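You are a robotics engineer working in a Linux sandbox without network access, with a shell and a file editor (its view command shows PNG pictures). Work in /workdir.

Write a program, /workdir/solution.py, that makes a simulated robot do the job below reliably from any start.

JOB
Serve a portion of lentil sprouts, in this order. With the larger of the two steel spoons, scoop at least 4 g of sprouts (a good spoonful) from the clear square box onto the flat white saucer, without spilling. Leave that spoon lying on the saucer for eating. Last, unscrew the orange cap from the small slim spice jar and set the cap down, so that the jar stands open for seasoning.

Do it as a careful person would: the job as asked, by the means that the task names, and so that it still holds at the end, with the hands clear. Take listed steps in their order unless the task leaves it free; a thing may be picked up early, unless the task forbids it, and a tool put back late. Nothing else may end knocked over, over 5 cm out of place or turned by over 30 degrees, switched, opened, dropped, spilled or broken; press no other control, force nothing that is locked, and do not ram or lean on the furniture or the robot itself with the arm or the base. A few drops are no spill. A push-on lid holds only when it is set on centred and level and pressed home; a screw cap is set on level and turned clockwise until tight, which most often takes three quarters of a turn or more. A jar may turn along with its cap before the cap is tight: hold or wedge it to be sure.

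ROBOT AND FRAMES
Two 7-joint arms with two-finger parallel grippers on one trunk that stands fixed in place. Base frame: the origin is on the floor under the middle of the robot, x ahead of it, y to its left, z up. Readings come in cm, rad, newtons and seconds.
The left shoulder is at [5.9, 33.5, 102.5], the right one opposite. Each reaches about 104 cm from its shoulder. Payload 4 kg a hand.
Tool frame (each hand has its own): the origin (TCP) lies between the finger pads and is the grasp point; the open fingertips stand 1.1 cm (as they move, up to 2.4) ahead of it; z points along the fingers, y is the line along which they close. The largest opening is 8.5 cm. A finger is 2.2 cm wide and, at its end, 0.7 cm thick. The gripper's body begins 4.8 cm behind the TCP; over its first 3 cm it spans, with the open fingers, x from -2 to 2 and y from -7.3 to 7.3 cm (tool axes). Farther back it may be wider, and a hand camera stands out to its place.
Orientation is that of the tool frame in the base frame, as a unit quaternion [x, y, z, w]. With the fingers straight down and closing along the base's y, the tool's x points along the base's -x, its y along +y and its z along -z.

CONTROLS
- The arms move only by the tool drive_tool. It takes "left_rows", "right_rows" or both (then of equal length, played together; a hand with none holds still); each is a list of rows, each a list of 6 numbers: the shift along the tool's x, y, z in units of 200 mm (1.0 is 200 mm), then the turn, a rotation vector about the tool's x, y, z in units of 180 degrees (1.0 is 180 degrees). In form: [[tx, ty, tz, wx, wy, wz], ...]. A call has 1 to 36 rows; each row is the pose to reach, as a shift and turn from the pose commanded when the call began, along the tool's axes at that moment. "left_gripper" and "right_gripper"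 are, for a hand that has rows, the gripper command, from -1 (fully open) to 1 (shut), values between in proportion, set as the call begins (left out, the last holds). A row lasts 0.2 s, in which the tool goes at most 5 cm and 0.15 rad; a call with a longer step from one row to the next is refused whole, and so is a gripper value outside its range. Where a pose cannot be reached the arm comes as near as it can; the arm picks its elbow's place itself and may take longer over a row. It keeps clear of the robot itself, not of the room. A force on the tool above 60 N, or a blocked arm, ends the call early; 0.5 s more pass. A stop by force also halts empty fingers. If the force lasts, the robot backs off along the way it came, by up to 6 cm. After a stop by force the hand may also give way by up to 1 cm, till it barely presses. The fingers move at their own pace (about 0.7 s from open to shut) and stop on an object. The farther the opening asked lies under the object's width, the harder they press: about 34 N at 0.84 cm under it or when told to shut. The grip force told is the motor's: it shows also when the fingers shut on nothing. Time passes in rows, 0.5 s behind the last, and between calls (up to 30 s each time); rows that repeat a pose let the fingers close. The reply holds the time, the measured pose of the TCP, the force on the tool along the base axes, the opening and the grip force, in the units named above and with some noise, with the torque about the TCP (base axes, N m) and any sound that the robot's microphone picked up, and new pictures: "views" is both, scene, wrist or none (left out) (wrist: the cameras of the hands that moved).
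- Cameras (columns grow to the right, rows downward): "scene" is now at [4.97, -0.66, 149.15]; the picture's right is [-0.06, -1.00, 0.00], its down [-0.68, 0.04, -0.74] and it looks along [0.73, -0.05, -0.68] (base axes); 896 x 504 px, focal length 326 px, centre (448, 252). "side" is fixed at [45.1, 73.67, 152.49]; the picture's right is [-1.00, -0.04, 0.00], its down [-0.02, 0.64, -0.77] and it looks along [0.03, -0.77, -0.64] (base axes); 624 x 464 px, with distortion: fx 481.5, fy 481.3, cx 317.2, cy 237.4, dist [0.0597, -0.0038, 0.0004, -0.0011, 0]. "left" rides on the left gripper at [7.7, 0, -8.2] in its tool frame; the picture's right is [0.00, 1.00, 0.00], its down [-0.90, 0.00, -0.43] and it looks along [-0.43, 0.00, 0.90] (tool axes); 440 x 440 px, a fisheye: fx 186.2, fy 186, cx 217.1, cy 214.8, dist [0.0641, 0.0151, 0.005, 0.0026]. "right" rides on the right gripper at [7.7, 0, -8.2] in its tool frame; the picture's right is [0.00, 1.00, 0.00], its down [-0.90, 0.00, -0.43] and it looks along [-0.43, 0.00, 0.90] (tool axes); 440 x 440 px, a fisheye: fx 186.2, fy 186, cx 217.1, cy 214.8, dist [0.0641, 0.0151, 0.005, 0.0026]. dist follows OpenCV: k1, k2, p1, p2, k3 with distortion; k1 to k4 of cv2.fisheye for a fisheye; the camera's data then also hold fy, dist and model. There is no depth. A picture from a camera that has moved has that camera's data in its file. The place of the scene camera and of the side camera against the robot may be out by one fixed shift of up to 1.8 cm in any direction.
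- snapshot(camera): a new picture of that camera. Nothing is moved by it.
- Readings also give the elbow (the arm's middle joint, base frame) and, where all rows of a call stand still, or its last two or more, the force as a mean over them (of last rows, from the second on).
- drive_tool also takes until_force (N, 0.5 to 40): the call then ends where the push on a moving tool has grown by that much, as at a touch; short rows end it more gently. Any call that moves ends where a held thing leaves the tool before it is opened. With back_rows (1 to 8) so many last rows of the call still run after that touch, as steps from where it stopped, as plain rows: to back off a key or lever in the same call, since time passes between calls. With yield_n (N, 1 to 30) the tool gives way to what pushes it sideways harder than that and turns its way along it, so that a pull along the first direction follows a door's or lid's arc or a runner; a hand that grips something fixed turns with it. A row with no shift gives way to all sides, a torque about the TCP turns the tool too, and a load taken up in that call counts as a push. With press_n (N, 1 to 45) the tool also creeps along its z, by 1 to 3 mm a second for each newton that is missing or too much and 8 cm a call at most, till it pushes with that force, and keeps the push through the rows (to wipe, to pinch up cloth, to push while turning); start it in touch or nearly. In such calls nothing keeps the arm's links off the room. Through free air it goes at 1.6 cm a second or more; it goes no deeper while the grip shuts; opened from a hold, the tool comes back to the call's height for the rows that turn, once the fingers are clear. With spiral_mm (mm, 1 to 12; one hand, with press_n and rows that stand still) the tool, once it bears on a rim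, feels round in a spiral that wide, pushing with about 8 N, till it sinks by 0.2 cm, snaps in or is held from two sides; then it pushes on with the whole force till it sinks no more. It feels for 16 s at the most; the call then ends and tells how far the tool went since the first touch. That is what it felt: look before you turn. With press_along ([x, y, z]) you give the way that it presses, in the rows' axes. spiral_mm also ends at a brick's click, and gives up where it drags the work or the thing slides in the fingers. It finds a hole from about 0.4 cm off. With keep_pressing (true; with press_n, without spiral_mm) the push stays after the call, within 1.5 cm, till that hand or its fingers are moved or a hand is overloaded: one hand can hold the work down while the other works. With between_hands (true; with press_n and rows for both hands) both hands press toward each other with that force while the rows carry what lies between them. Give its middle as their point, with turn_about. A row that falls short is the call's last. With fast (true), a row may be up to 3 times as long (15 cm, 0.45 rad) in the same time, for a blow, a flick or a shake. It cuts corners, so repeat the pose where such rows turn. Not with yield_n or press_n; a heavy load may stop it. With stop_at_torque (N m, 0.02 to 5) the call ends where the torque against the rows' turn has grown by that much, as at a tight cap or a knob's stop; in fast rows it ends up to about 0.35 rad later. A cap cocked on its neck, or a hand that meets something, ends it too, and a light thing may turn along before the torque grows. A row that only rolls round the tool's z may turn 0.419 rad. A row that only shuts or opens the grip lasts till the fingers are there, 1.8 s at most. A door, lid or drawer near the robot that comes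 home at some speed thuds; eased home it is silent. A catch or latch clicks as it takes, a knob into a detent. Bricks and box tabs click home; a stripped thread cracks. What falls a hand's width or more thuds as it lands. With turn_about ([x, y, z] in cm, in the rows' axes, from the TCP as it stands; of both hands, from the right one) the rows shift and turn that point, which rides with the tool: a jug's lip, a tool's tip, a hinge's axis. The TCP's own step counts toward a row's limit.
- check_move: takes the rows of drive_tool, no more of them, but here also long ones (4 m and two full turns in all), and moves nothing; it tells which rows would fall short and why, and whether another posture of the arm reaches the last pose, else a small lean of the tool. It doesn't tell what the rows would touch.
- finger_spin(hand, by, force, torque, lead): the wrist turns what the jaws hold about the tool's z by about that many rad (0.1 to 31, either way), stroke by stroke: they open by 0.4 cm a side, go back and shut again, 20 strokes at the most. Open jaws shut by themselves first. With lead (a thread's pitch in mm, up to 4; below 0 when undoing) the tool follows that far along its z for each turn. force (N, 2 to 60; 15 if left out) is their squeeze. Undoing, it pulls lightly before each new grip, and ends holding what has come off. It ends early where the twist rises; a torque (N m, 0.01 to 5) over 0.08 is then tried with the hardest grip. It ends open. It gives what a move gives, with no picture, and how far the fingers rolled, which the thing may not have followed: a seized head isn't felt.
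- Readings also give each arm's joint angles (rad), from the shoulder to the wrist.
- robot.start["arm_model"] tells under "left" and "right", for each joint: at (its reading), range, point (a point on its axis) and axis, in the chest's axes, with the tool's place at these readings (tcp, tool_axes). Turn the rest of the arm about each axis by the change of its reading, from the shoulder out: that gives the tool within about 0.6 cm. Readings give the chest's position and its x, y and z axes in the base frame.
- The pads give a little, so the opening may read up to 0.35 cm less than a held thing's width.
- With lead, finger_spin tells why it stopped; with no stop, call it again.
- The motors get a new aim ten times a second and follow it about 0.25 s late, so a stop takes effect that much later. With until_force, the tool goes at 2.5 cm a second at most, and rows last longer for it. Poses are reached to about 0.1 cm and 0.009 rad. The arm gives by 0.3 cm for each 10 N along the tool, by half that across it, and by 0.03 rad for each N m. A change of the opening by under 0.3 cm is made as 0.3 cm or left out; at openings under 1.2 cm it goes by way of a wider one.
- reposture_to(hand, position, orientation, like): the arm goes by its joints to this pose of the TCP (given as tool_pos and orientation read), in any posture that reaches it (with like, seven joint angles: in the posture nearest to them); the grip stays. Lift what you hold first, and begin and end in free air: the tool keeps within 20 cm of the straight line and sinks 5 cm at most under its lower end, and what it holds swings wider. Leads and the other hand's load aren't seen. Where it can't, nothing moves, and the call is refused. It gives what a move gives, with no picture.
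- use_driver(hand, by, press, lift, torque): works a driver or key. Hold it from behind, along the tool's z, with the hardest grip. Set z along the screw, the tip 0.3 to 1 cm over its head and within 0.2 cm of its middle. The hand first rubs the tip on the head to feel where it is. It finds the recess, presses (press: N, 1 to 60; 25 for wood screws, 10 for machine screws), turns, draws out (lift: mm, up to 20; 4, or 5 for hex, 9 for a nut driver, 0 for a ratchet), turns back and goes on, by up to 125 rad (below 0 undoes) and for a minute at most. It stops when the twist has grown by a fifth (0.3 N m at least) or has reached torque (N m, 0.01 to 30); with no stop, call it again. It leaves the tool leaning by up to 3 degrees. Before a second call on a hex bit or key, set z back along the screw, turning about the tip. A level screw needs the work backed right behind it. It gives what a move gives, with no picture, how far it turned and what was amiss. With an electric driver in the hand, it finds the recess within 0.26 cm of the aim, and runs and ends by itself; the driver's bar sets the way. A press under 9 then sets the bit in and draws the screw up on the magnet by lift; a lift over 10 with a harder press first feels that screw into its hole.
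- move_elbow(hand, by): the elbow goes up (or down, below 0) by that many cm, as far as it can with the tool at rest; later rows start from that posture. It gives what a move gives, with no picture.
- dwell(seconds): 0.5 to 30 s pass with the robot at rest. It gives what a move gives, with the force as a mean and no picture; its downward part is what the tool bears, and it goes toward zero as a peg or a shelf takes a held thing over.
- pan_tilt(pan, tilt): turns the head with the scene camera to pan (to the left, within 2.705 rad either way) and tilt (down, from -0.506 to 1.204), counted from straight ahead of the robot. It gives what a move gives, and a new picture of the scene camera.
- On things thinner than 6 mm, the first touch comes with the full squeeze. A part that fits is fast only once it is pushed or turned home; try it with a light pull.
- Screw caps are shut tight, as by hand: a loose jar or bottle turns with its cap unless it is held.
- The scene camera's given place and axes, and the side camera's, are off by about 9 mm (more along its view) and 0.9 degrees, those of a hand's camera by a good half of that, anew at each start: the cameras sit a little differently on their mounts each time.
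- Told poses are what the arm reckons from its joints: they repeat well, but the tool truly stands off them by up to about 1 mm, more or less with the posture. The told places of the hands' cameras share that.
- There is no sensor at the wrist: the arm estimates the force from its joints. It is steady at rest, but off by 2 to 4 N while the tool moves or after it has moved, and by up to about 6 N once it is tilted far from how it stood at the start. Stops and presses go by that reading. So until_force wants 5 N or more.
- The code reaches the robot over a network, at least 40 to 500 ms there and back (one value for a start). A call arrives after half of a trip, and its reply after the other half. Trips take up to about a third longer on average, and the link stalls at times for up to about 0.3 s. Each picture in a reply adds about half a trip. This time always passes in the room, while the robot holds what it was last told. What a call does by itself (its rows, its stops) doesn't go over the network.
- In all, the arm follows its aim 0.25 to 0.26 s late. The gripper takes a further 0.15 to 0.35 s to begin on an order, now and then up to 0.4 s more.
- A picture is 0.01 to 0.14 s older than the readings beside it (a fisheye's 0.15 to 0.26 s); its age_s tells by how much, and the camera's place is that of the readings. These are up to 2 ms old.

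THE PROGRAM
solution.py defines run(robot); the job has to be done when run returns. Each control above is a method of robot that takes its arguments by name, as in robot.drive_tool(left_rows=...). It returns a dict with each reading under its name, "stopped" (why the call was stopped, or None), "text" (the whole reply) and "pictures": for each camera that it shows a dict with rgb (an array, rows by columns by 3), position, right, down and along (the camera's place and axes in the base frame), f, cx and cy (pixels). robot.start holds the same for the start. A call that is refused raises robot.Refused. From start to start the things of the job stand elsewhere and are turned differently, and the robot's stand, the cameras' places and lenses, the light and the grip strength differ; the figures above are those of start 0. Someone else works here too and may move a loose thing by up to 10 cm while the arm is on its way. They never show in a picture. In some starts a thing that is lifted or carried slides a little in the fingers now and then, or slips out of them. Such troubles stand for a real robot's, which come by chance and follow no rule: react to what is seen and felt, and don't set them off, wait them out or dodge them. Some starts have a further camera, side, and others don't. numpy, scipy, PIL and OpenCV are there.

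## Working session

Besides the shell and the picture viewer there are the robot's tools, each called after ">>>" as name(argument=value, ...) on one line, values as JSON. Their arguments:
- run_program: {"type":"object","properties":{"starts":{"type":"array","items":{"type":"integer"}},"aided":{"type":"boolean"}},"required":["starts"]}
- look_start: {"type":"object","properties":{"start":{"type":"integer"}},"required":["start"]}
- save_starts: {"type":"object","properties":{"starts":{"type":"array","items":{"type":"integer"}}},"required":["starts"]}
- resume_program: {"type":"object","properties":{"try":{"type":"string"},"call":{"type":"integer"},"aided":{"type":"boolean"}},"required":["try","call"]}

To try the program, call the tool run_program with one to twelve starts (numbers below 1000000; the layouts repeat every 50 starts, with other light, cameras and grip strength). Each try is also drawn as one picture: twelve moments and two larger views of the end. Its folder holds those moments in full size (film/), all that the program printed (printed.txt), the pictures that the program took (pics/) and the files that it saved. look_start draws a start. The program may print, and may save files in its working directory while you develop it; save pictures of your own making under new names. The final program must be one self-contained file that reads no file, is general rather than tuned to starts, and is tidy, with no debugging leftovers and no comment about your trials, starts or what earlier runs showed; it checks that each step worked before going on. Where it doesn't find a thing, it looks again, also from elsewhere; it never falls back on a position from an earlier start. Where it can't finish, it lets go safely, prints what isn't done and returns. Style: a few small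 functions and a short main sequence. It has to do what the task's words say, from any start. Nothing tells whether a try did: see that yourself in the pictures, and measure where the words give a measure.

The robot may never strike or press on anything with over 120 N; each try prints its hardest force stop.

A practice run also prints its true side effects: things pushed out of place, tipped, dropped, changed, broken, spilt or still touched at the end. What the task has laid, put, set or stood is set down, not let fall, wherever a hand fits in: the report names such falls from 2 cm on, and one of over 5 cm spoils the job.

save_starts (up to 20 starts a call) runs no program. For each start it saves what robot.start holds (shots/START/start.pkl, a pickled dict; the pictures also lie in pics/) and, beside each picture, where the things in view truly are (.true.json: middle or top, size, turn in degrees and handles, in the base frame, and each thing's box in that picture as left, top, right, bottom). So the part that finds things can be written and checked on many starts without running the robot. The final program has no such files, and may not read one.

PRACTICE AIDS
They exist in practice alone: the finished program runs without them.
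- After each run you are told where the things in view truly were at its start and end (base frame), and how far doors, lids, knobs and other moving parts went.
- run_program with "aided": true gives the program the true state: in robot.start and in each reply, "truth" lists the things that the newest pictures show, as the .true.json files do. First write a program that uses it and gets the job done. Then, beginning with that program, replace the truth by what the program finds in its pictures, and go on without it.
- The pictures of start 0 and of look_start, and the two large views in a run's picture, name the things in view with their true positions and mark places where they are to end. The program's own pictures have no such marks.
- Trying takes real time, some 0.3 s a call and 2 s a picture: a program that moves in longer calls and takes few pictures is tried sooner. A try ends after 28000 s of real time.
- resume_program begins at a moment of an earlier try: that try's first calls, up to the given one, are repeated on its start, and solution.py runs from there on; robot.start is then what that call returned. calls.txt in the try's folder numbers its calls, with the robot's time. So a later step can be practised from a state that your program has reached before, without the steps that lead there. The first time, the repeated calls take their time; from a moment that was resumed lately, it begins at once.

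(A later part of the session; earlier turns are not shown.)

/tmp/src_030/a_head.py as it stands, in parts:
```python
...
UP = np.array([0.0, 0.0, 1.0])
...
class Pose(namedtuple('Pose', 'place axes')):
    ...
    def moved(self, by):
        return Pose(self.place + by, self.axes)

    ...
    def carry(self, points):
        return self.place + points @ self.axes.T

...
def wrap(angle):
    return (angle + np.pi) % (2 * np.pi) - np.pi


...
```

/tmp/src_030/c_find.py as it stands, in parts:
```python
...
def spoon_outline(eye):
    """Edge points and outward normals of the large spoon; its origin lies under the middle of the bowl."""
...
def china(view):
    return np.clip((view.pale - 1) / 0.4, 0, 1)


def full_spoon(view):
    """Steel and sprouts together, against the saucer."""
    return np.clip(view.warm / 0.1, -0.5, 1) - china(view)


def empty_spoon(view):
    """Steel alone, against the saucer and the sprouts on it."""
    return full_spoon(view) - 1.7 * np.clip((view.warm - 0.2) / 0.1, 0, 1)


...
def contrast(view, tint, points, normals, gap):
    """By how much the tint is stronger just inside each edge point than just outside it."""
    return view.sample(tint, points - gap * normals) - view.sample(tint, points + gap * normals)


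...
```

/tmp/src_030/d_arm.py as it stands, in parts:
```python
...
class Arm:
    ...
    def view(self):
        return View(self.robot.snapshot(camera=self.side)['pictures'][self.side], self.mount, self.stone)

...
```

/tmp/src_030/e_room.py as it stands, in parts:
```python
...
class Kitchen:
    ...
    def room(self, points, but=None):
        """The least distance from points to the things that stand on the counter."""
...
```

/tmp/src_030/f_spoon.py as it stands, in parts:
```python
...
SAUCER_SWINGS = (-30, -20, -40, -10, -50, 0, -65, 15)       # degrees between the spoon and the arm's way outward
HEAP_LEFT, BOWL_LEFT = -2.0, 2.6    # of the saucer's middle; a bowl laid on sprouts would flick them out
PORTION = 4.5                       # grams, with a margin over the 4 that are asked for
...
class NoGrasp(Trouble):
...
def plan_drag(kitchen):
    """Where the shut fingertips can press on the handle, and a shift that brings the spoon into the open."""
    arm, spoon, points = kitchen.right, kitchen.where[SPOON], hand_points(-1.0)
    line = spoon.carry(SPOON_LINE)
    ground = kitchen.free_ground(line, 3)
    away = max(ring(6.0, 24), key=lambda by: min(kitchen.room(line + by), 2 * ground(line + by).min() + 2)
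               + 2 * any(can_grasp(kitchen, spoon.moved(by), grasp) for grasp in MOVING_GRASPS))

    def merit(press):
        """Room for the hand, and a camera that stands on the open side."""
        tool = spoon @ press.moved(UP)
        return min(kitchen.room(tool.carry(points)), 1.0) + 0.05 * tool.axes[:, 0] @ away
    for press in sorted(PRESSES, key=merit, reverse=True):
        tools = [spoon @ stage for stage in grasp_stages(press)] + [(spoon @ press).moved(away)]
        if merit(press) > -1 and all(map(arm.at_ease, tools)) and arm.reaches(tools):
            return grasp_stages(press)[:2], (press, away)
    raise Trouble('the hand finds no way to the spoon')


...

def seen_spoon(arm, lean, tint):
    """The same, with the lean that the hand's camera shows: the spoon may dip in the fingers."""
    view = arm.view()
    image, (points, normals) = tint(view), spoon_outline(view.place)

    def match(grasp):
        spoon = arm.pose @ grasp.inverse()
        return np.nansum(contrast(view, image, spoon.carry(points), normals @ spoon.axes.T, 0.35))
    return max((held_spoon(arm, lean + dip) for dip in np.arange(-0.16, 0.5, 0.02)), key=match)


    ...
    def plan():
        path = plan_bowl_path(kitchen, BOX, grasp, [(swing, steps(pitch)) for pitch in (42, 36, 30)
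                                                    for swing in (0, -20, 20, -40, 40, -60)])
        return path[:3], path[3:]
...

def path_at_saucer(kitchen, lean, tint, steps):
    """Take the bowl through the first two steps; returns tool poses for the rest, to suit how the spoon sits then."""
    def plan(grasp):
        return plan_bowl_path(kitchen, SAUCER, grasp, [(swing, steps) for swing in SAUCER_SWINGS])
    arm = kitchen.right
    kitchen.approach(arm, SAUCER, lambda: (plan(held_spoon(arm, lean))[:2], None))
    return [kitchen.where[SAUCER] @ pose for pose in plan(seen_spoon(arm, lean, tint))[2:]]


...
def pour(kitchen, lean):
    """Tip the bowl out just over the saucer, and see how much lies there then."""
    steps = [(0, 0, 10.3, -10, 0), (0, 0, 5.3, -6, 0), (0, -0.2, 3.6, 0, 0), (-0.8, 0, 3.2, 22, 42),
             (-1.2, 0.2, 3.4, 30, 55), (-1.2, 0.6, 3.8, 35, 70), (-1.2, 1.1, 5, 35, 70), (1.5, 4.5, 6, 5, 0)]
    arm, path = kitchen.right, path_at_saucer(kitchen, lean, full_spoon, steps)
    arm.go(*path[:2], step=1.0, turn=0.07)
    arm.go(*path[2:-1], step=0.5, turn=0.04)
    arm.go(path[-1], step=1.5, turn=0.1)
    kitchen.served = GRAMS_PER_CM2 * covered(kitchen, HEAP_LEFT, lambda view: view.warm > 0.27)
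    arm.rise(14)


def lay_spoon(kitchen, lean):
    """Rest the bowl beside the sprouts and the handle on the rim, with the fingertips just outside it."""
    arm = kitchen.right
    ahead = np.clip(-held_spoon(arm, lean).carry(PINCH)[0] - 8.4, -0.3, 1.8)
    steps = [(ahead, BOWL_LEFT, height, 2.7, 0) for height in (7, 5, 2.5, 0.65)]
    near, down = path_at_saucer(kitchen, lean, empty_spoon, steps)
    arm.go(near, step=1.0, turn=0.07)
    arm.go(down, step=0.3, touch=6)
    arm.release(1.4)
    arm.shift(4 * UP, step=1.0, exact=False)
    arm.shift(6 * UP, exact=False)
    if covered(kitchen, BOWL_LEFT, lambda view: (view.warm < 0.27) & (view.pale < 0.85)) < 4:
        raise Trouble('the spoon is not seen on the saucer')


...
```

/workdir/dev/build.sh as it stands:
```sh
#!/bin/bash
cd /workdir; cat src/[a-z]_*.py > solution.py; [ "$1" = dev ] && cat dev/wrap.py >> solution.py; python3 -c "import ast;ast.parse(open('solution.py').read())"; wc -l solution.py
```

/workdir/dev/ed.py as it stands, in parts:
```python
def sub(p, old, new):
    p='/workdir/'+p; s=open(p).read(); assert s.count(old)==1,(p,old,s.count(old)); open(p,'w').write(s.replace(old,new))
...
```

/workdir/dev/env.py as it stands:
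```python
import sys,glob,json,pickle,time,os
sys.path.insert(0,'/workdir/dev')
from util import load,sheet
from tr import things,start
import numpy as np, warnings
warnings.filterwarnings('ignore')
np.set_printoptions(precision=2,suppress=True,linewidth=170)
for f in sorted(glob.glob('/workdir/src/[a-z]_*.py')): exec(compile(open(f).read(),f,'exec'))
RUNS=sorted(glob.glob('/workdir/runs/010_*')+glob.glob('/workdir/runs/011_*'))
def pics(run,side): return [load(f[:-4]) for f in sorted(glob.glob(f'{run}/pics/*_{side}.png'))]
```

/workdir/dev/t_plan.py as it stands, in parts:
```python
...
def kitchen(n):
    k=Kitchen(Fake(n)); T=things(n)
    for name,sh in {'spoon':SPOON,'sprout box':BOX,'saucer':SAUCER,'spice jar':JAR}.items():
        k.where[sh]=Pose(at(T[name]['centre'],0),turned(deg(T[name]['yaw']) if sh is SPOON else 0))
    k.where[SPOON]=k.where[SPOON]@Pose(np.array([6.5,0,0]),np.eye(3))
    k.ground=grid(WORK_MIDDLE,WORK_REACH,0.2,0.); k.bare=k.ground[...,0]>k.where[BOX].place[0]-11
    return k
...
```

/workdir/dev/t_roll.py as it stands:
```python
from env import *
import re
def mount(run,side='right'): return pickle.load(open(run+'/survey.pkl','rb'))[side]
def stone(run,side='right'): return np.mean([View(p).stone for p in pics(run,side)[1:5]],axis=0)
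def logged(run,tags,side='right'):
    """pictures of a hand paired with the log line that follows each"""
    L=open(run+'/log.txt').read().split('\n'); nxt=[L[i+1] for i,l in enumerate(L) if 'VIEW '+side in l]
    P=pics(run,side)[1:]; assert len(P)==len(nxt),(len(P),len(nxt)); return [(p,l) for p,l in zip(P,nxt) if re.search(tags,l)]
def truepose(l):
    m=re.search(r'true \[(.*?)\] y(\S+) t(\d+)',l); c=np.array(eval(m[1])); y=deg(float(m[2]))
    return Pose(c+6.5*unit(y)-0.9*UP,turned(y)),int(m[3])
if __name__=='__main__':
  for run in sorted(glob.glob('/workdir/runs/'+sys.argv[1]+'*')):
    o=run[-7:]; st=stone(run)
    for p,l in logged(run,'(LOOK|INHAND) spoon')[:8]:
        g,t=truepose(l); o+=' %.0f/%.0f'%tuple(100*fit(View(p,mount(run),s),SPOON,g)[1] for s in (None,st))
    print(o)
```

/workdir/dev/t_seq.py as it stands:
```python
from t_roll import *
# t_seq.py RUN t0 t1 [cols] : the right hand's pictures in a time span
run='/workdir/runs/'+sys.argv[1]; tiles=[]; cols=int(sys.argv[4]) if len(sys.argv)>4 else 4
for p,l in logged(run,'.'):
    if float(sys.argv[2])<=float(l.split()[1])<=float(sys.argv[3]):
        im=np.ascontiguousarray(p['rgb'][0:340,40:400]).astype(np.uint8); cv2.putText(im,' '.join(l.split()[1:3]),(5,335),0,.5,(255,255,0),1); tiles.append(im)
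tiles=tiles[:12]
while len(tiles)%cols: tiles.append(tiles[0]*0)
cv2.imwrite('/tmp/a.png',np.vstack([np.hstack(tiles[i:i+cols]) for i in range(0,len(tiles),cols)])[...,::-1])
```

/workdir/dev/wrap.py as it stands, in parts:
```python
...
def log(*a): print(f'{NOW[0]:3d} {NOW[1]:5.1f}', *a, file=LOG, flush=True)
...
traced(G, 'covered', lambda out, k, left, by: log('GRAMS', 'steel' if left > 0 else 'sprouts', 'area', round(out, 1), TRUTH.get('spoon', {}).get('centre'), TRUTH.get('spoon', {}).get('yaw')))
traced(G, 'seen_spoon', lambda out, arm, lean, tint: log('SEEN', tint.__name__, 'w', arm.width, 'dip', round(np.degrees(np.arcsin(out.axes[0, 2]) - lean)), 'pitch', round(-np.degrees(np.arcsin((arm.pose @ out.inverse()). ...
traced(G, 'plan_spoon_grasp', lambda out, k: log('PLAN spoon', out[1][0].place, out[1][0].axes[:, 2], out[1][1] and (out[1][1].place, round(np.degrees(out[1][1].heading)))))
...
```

View /tmp/a.png

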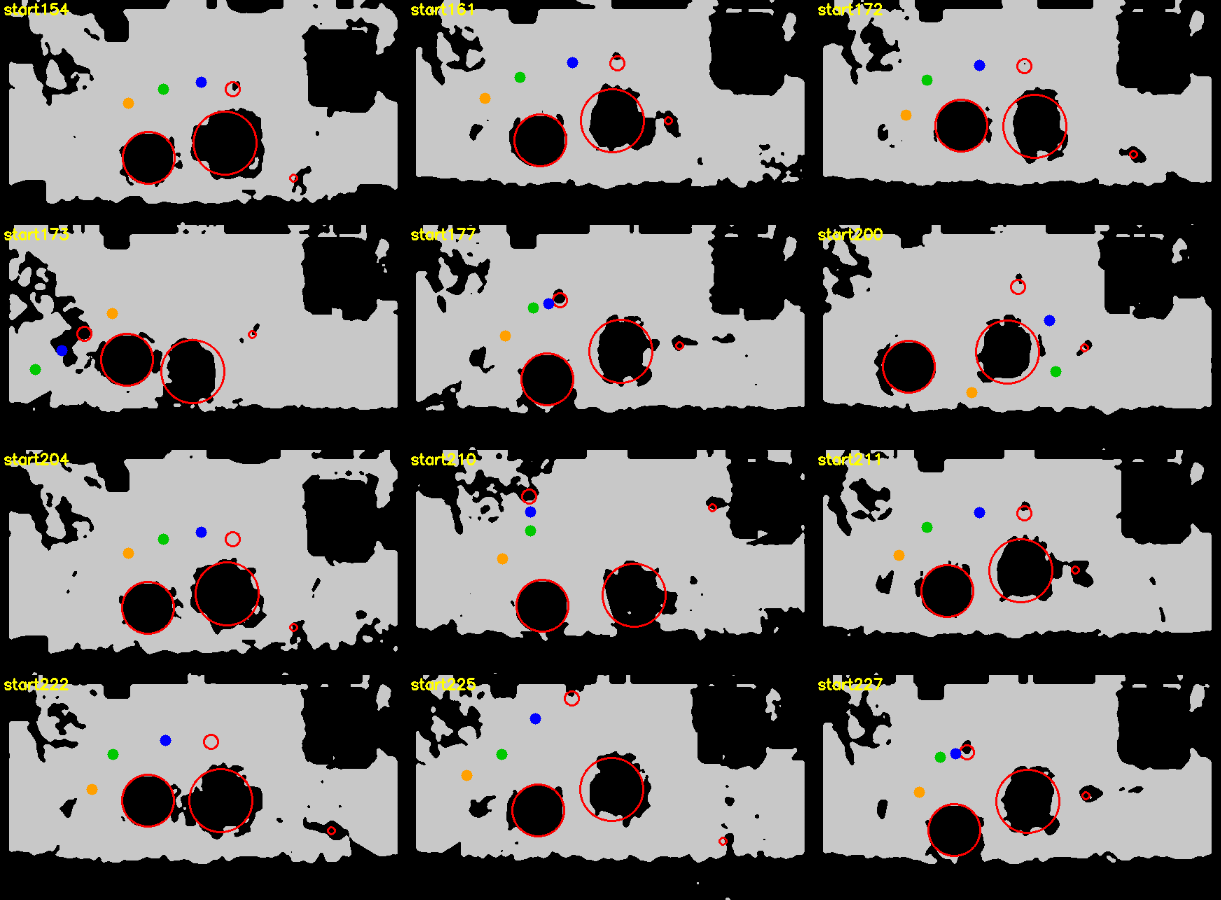

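```bash
cd /workdir && for f in $(grep -l "PLAN drag" runs/*/log.txt); do echo == $f; grep -v VIEW $f | grep -A12 "PLAN drag" | grep -E "PLAN drag|LOOK spoon|PRESSED|go r 1[0-9] |TROUBLE" | cut -c1-170; done | tail -70; python3 dev/t_seq.py 030_start210 75 99 3
```

```text
991 2453.0 TROUBLE the spoon cannot be brought to lie handily
== runs/028_start125/log.txt
 27  48.2 PLAN drag [-8.5 -0.   2.4] [-0.  0. -1.] -90 [0. 6. 0.]
 28  72.7   go r 15 [ 52.96 -32.93 101.42] w 0.0 F [-1.  1.  0.] Tz 0.08 q [0.61 1.45 0.99] el 136  
 29  72.7 LOOK spoon off 0.2 true [50.9, -32.8, 90.9] y175.0 t0 err [ 0.12 -0.02  0.  ] 1deg r0.77 n1 
 31  74.6 LOOK spoon off inf true [49.1, -40.7, 90.9] y-171.0 t4 err [1.92 7.88 0.  ] -13deg r0.10 n7 
 33  77.3 LOOK spoon off inf true [49.1, -40.8, 90.9] y-171.0 t0 err [1.92 7.98 0.  ] -13deg r0.04 n7 
 35  79.9 LOOK spoon off 9.4 true [49.1, -40.8, 90.9] y-171.0 t0 err [1.11 0.28 0.  ] 1deg r0.61 n7 
 35  79.9 PLAN drag [-8.5 -0.   2.4] [ 0.  0. -1.] 120 [ 4.24 -4.24  0.  ]
 36  85.6   go r 18 [ 52.13 -40.13 101.43] w 0.0 F [ 1. -1. -1.] Tz 0.0 q [ 0.25  1.31 -0.93] el 140  
 37  85.6 LOOK spoon off 0.5 true [49.1, -40.8, 90.9] y-171.0 t0 err [0.83 0.12 0.  ] -1deg r0.43 n8 
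 39  88.4 LOOK spoon off inf true [49.1, -40.8, 90.9] y-171.0 t0 err [0.83 0.12 0.  ] -1deg r0.39 n7 
 41  90.9 LOOK spoon off 0.1 true [49.1, -40.8, 90.9] y-171.0 t0 err [0.74 0.14 0.  ] -1deg r0.55 n8 
 41  90.9 PLAN drag [-8.5 -0.   2.4] [-0.  0. -1.] -150 [4.24 4.24 0.  ]
 42  95.6   go r 13 [ 51.82 -40.36 101.39] w 0.0 F [-0.  0. -1.] Tz 0.07 q [0.47 1.37 0.42] el 138  
 43  95.6 LOOK spoon off 0.8 true [49.1, -40.8, 90.9] y-171.0 t0 err [-0.05 -0.04  0.  ] -0deg r0.66 n1 
 45  97.6 LOOK spoon off inf true [49.1, -40.8, 90.9] y-171.0 t0 err [-0.05 -0.04  0.  ] -0deg r0.26 n7 
 47 100.3 LOOK spoon off 0.1 true [49.1, -40.8, 90.9] y-171.0 t0 err [-0.04 -0.06  0.  ] 0deg r0.59 n8 
 47 100.3 PLAN drag [-8.5 -0.   2.4] [-0.  0. -1.] -150 [4.24 4.24 0.  ]
 49 102.9 LOOK spoon off 0.2 true [49.1, -40.8, 90.9] y-171.0 t0 err [ 0.15 -0.02  0.  ] 0deg r0.60 n1 
 51 104.9 LOOK spoon off inf true [49.1, -40.8, 90.9] y-171.0 t0 err [ 0.15 -0.02  0.  ] 0deg r0.00 n7 
 53 107.4 LOOK spoon off 0.1 true [49.1, -40.8, 90.9] y-171.0 t0 err [ 0.   -0.03  0.  ] -0deg r0.62 n8 
 53 107.4 PLAN drag [-8.5 -0.   2.4] [-0.  0. -1.] -150 [4.24 4.24 0.  ]
 55 110.0 LOOK spoon off 0.2 true [49.1, -40.8, 90.9] y-171.0 t0 err [-0.2  -0.06  0.  ] 0deg r0.66 n1 
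 57 112.0 LOOK spoon off 5.0 true [49.1, -40.8, 90.9] y-171.0 t0 err [4.37 1.08 0.  ] -9deg r0.42 n7 
 58 114.5 PLAN drag [-8.5 -0.   2.4] [ 0.  0. -1.] 120 [ 3.  -5.2  0. ]
 59 118.4   go r 14 [ 55.45 -39.71 101.44] w 0.0 F [-1. -0.  1.] Tz -0.03 q [ 0.25  1.35 -1.11] el 139  
 60 118.4 LOOK spoon off 5.6 true [49.1, -40.8, 90.9] y-171.0 t0 err [-0.97 -0.    0.  ] -2deg r0.54 n7 
 60 118.4 TROUBLE the hand does not get to the spoon
 67 131.2   go r 15 [ 29.96 -49.97 114.05] w 1.69 F [0. 0. 1.] Tz -0.09 q [-0.02  1.59  1.56] el 144  
== runs/029_start160/log.txt
 27  47.6 PLAN drag [-8.57 -0.12  2.65] [ 0.24  0.42 -0.88] -120 [0. 6. 0.]
 29  73.7 LOOK spoon off 0.1 true [76.8, -22.8, 90.9] y-102.0 t0 err [0.07 0.06 0.  ] 1deg r0.97 n1 
 31  75.4 LOOK spoon off 6.3 true [68.9, -23.6, 90.9] y-91.0 t14 err [2.34 0.24 0.  ] -6deg r0.68 n7 
 32  77.8 PLAN drag [-9.  -0.   2.6] [-0.25  0.   -0.97] 180 [0. 6. 0.]
 33  81.3   go r 13 [ 71.53 -20.88 101.62] w 0.0 F [ 1.  3. -1.] Tz -0.04 q [0.21 1.63 1.22] el 127  
 34  81.3 LOOK spoon off inf true [68.9, -23.6, 90.9] y-91.0 t14 err [2.34 0.24 0.  ] -6deg r0.00 n7 
 35  81.3 LOOK spoon off inf true [68.9, -23.6, 90.9] y-91.0 t14 err [2.34 0.24 0.  ] -6deg r0.00 n7 
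 37  85.5 LOOK spoon off 3.4 true [68.9, -23.6, 90.9] y-91.0 t14 err [0.12 0.29 0.  ] 2deg r0.82 n7 
 37  85.5 PLAN drag [-8.5 -0.   2.4] [ 0.  0. -1.] 180 [0. 6. 0.]
 39  88.2 LOOK spoon off inf true [68.9, -23.6, 90.9] y-91.0 t14 err [0.12 0.29 0.  ] 2deg r0.26 n7 
 40  88.2 LOOK spoon off inf true [68.9, -23.6, 90.9] y-91.0 t14 err [0.12 0.29 0.  ] 2deg r0.25 n7 
 42  91.6 LOOK spoon off 0.1 true [68.9, -23.6, 90.9] y-91.0 t14 err [0.13 0.17 0.  ] 2deg r0.82 n1 
 42  91.6 PLAN drag [-8.5 -0.   2.4] [ 0.  0. -1.] 180 [0. 6. 0.]
 44  93.3 LOOK spoon off inf true [68.9, -23.6, 90.9] y-91.0 t14 err [0.13 0.17 0.  ] 2deg r0.20 n7 
 45  93.3 LOOK spoon off inf true [68.9, -23.6, 90.9] y-91.0 t14 err [0.13 0.17 0.  ] 2deg r0.12 n7 
 47  96.8 LOOK spoon off 0.1 true [68.9, -23.6, 90.9] y-91.0 t14 err [0.15 0.22 0.  ] 2deg r0.85 n1 
 47  96.8 PLAN drag [-8.5 -0.   2.4] [ 0.  0. -1.] 180 [0. 6. 0.]
 49  98.5 LOOK spoon off inf true [68.9, -23.6, 90.9] y-91.0 t14 err [0.15 0.22 0.  ] 2deg r0.20 n7 
 50  98.5 LOOK spoon off 6.7 true [68.9, -23.6, 90.9] y-91.0 t14 err [-0.01  6.9   0.  ] -2deg r0.42 n7 
 50  98.5 PLAN drag [-8.93  0.25  2.6 ] [-0.21  0.12 -0.97] 150 [4.24 4.24 0.  ]
 52 102.9 LOOK spoon off inf true [68.9, -23.6, 90.9] y-91.0 t14 err [-0.01  6.9   0.  ] -2deg r0.23 n7 
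 53 102.9 LOOK spoon off inf true [68.9, -23.6, 90.9] y-91.0 t14 err [-0.01  6.9   0.  ] -2deg r0.22 n7 
 55 106.4 LOOK spoon off inf true [68.9, -23.6, 90.9] y-91.0 t14 err [-0.01  6.9   0.  ] -2deg r0.28 n7 
 57 113.2   go r 15 [ 29.93 -50.03 113.95] w 0.0 F [-1. -1. -0.] Tz -0.06 q [-0.03  1.58  1.57] el 144  
 59 115.3 TROUBLE the hand does not get to the spoon
== runs/029_start178/log.txt
 27  45.5 PLAN drag [-8.5  0.   2.4] [ 0. -0. -1.] 0 [5.8  1.55 0.  ]
 29  68.6 LOOK spoon off 0.3 true [65.0, -16.0, 90.9] y18.0 t0 err [-0.24 -0.12  0.  ] -1deg r0.76 n1 
 31  70.4 LOOK spoon off 1.3 true [65.0, -16.0, 90.9] y18.0 t0 err [1.04 0.24 0.  ] -0deg r0.44 n7 
 33  74.6 PRESSED
 34  78.0   go r 14 [ 69.95 -14.79  93.76] w 0.0 F [-2. -1.  8.] Tz -0.03 q [ 0.59  1.58 -0.17] el 124  
 37  81.3 LOOK spoon off 1.2 true [70.9, -14.5, 90.9] y18.0 t0 err [-0.22  0.04  0.  ] -0deg r0.92 n1 
== runs/030_start210/log.txt
 27  49.2 PLAN drag [-8.57 -0.12  2.65] [ 0.24  0.42 -0.88] -120 [0. 6. 0.]
 29  75.1 LOOK spoon off 0.1 true [76.8, -22.8, 90.9] y-102.0 t0 err [-0.02 -0.04  0.  ] 1deg r1.07 n1 
 31  76.9 LOOK spoon off 0.2 true [76.8, -22.8, 90.9] y-102.0 t0 err [ 0.04 -0.17  0.  ] 2deg r0.86 n1 
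 33  80.6 PRESSED
 34  84.1   go r 14 [ 77.13 -15.02  92.6 ] w 0.0 F [-1. -2.  7.] Tz 0.14 q [1.25 1.45 1.65] el 122  
 37  93.7 LOOK spoon off 5.3 true [76.9, -22.3, 90.9] y-102.0 t17 err [-0.04  0.08  0.  ] -0deg r1.01 n7 
```

View /tmp/a.png

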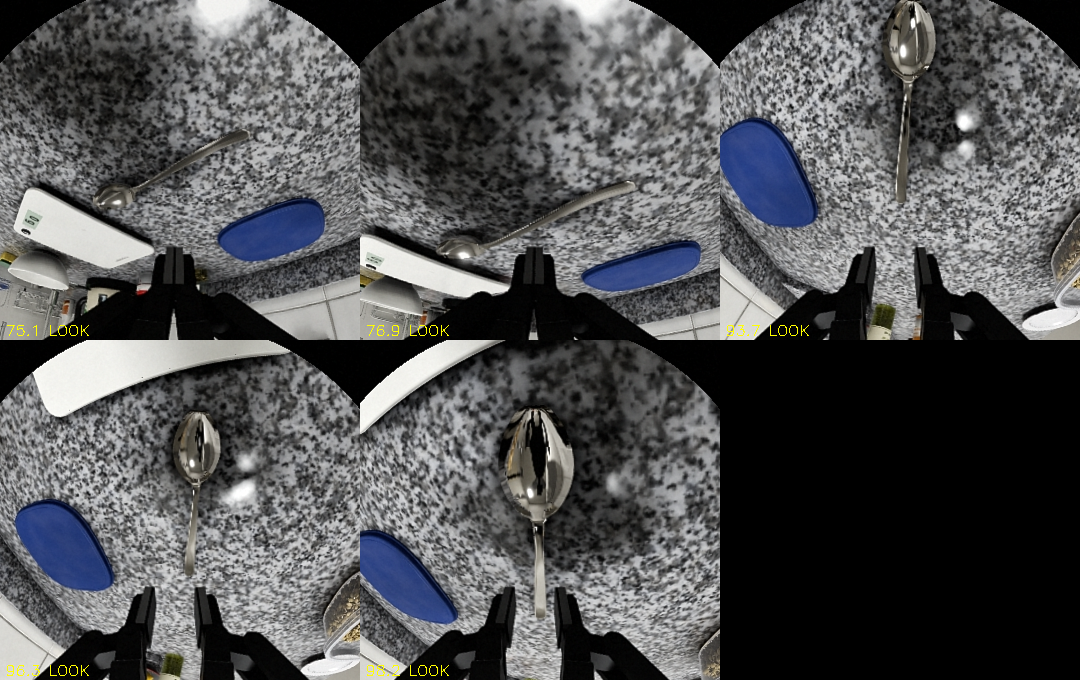

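```bash
cd /workdir/dev && cat ed.py && python3 - <<'EOF'
from ed import *
sub('src/c_find.py','''def full_spoon(view):
    """Steel and sprouts together, against the saucer."""
    return np.clip(view.warm / 0.1, -0.5, 1) - china(view)


def empty_spoon(view):
    """Steel alone, against the saucer and the sprouts on it."""
    return full_spoon(view) - 1.7 * np.clip((view.warm - 0.2) / 0.1, 0, 1)
''','''def steel_on_china(view):
    """The spoon, full or empty, against the saucer."""
    return np.clip(view.warm / 0.1, -0.5, 1) - china(view)
''')
sub('src/f_spoon.py','def seen_spoon(arm, lean, tint):','def seen_spoon(arm, lean):')
sub('src/f_spoon.py','image, (points, normals) = tint(view), spoon_outline(view.place)','tint, (points, normals) = steel_on_china(view), spoon_outline(view.place)')
sub('src/f_spoon.py','contrast(view, image, spoon.carry(points)','contrast(view, tint, spoon.carry(points)')
sub('src/f_spoon.py','def path_at_saucer(kitchen, lean, tint, steps):','def path_at_saucer(kitchen, lean, steps):')
sub('src/f_spoon.py','plan(seen_spoon(arm, lean, tint))','plan(seen_spoon(arm, lean))')
sub('src/f_spoon.py','path_at_saucer(kitchen, lean, full_spoon, steps)','path_at_saucer(kitchen, lean, steps)')
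sub('src/f_spoon.py','path_at_saucer(kitchen, lean, empty_spoon, steps)','path_at_saucer(kitchen, lean, steps)')
sub('src/f_spoon.py','HEAP_LEFT, BOWL_LEFT = -2.0, 2.6 ','HEAP_LEFT, BOWL_LEFT = -2.0, 2.0 ')
sub('src/f_spoon.py','(7, 5, 2.5, 0.65)','(7, 5, 2.5, 0.72)')
sub('src/f_spoon.py','''        """Room for the hand, and a camera that stands on the open side."""
        tool = spoon @ press.moved(UP)
        return min(kitchen.room(tool.carry(points)), 1.0) + 0.05 * tool.axes[:, 0] @ away
''','''        """Room for the hand, a camera that stands on the open side, and fingertips that lie flat."""
        tool = spoon @ press.moved(UP)
        return min(kitchen.room(tool.carry(points)), 1.0) + 0.05 * tool.axes[:, 0] @ away - 8 * (1 + tool.axes[2, 2])
''')
sub('src/f_spoon.py','if merit(press) > -1 and','if merit(press) > -1.8 and')
sub('dev/wrap.py',"lambda out, arm, lean, tint: log('SEEN', tint.__name__, 'w'","lambda out, arm, lean: log('SEEN', 'x', 'w'")
EOF
python3 lint.py; cd ..; grep -E "TROUBLE|SEARCH|REPOST|REFUSED|MOVED" runs/030_*/log.txt | cut -c1-170
```

```text
def sub(p, old, new):
    p='/workdir/'+p; s=open(p).read(); assert s.count(old)==1,(p,old,s.count(old)); open(p,'w').write(s.replace(old,new))
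def between(p, a, b, new):
    p='/workdir/'+p; s=open(p).read(); i=s.index(a); j=s.index(b,i) if b else len(s); open(p,'w').write(s[:i]+new+s[j:])
undefined set()
unused {'spoon_press'}
unused methods []
long []
runs/030_start172/log.txt: 38  92.5 TROUBLE the right hand has lost what it held
runs/030_start210/log.txt: 27  49.2 TROUBLE test drag
runs/030_start225/log.txt: 16  33.7 REPOSTURE left [-0.88 -0.04 -0.24  1.6  -0.01  1.59  1.54] None
```

```bash
cd /workdir && dev/build.sh dev && timeout 500 python3 dev/t_mock.py 5 | tail -3
```

```text
1280 solution.py
Traceback (most recent call last):
  File "/workdir/dev/t_mock.py", line 28, in <module>
    Arm.confirm=lambda *a:0; t1=r.t; serve(k); t2=r.t; open_jar(k); print(n,round(t1),round(t2),round(r.t),r.calls,k.left.aim,k.right.aim)
                                     ~~~~~^^^
  File "/workdir/src/f_spoon.py", line 314, in serve
    pour(kitchen, lean)
    ~~~~^^^^^^^^^^^^^^^
  File "/workdir/src/f_spoon.py", line 281, in pour
    arm, path = kitchen.right, path_at_saucer(kitchen, lean, steps)
                               ~~~~~~~~~~~~~~^^^^^^^^^^^^^^^^^^^^^^
  File "/workdir/src/f_spoon.py", line 265, in path_at_saucer
    return [kitchen.where[SAUCER] @ pose for pose in plan(seen_spoon(arm, lean))[2:]]
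                                                          ~~~~~~~~~~^^^^^^^^^^^
TypeError: <lambda>() missing 1 required positional argument: 't'
```

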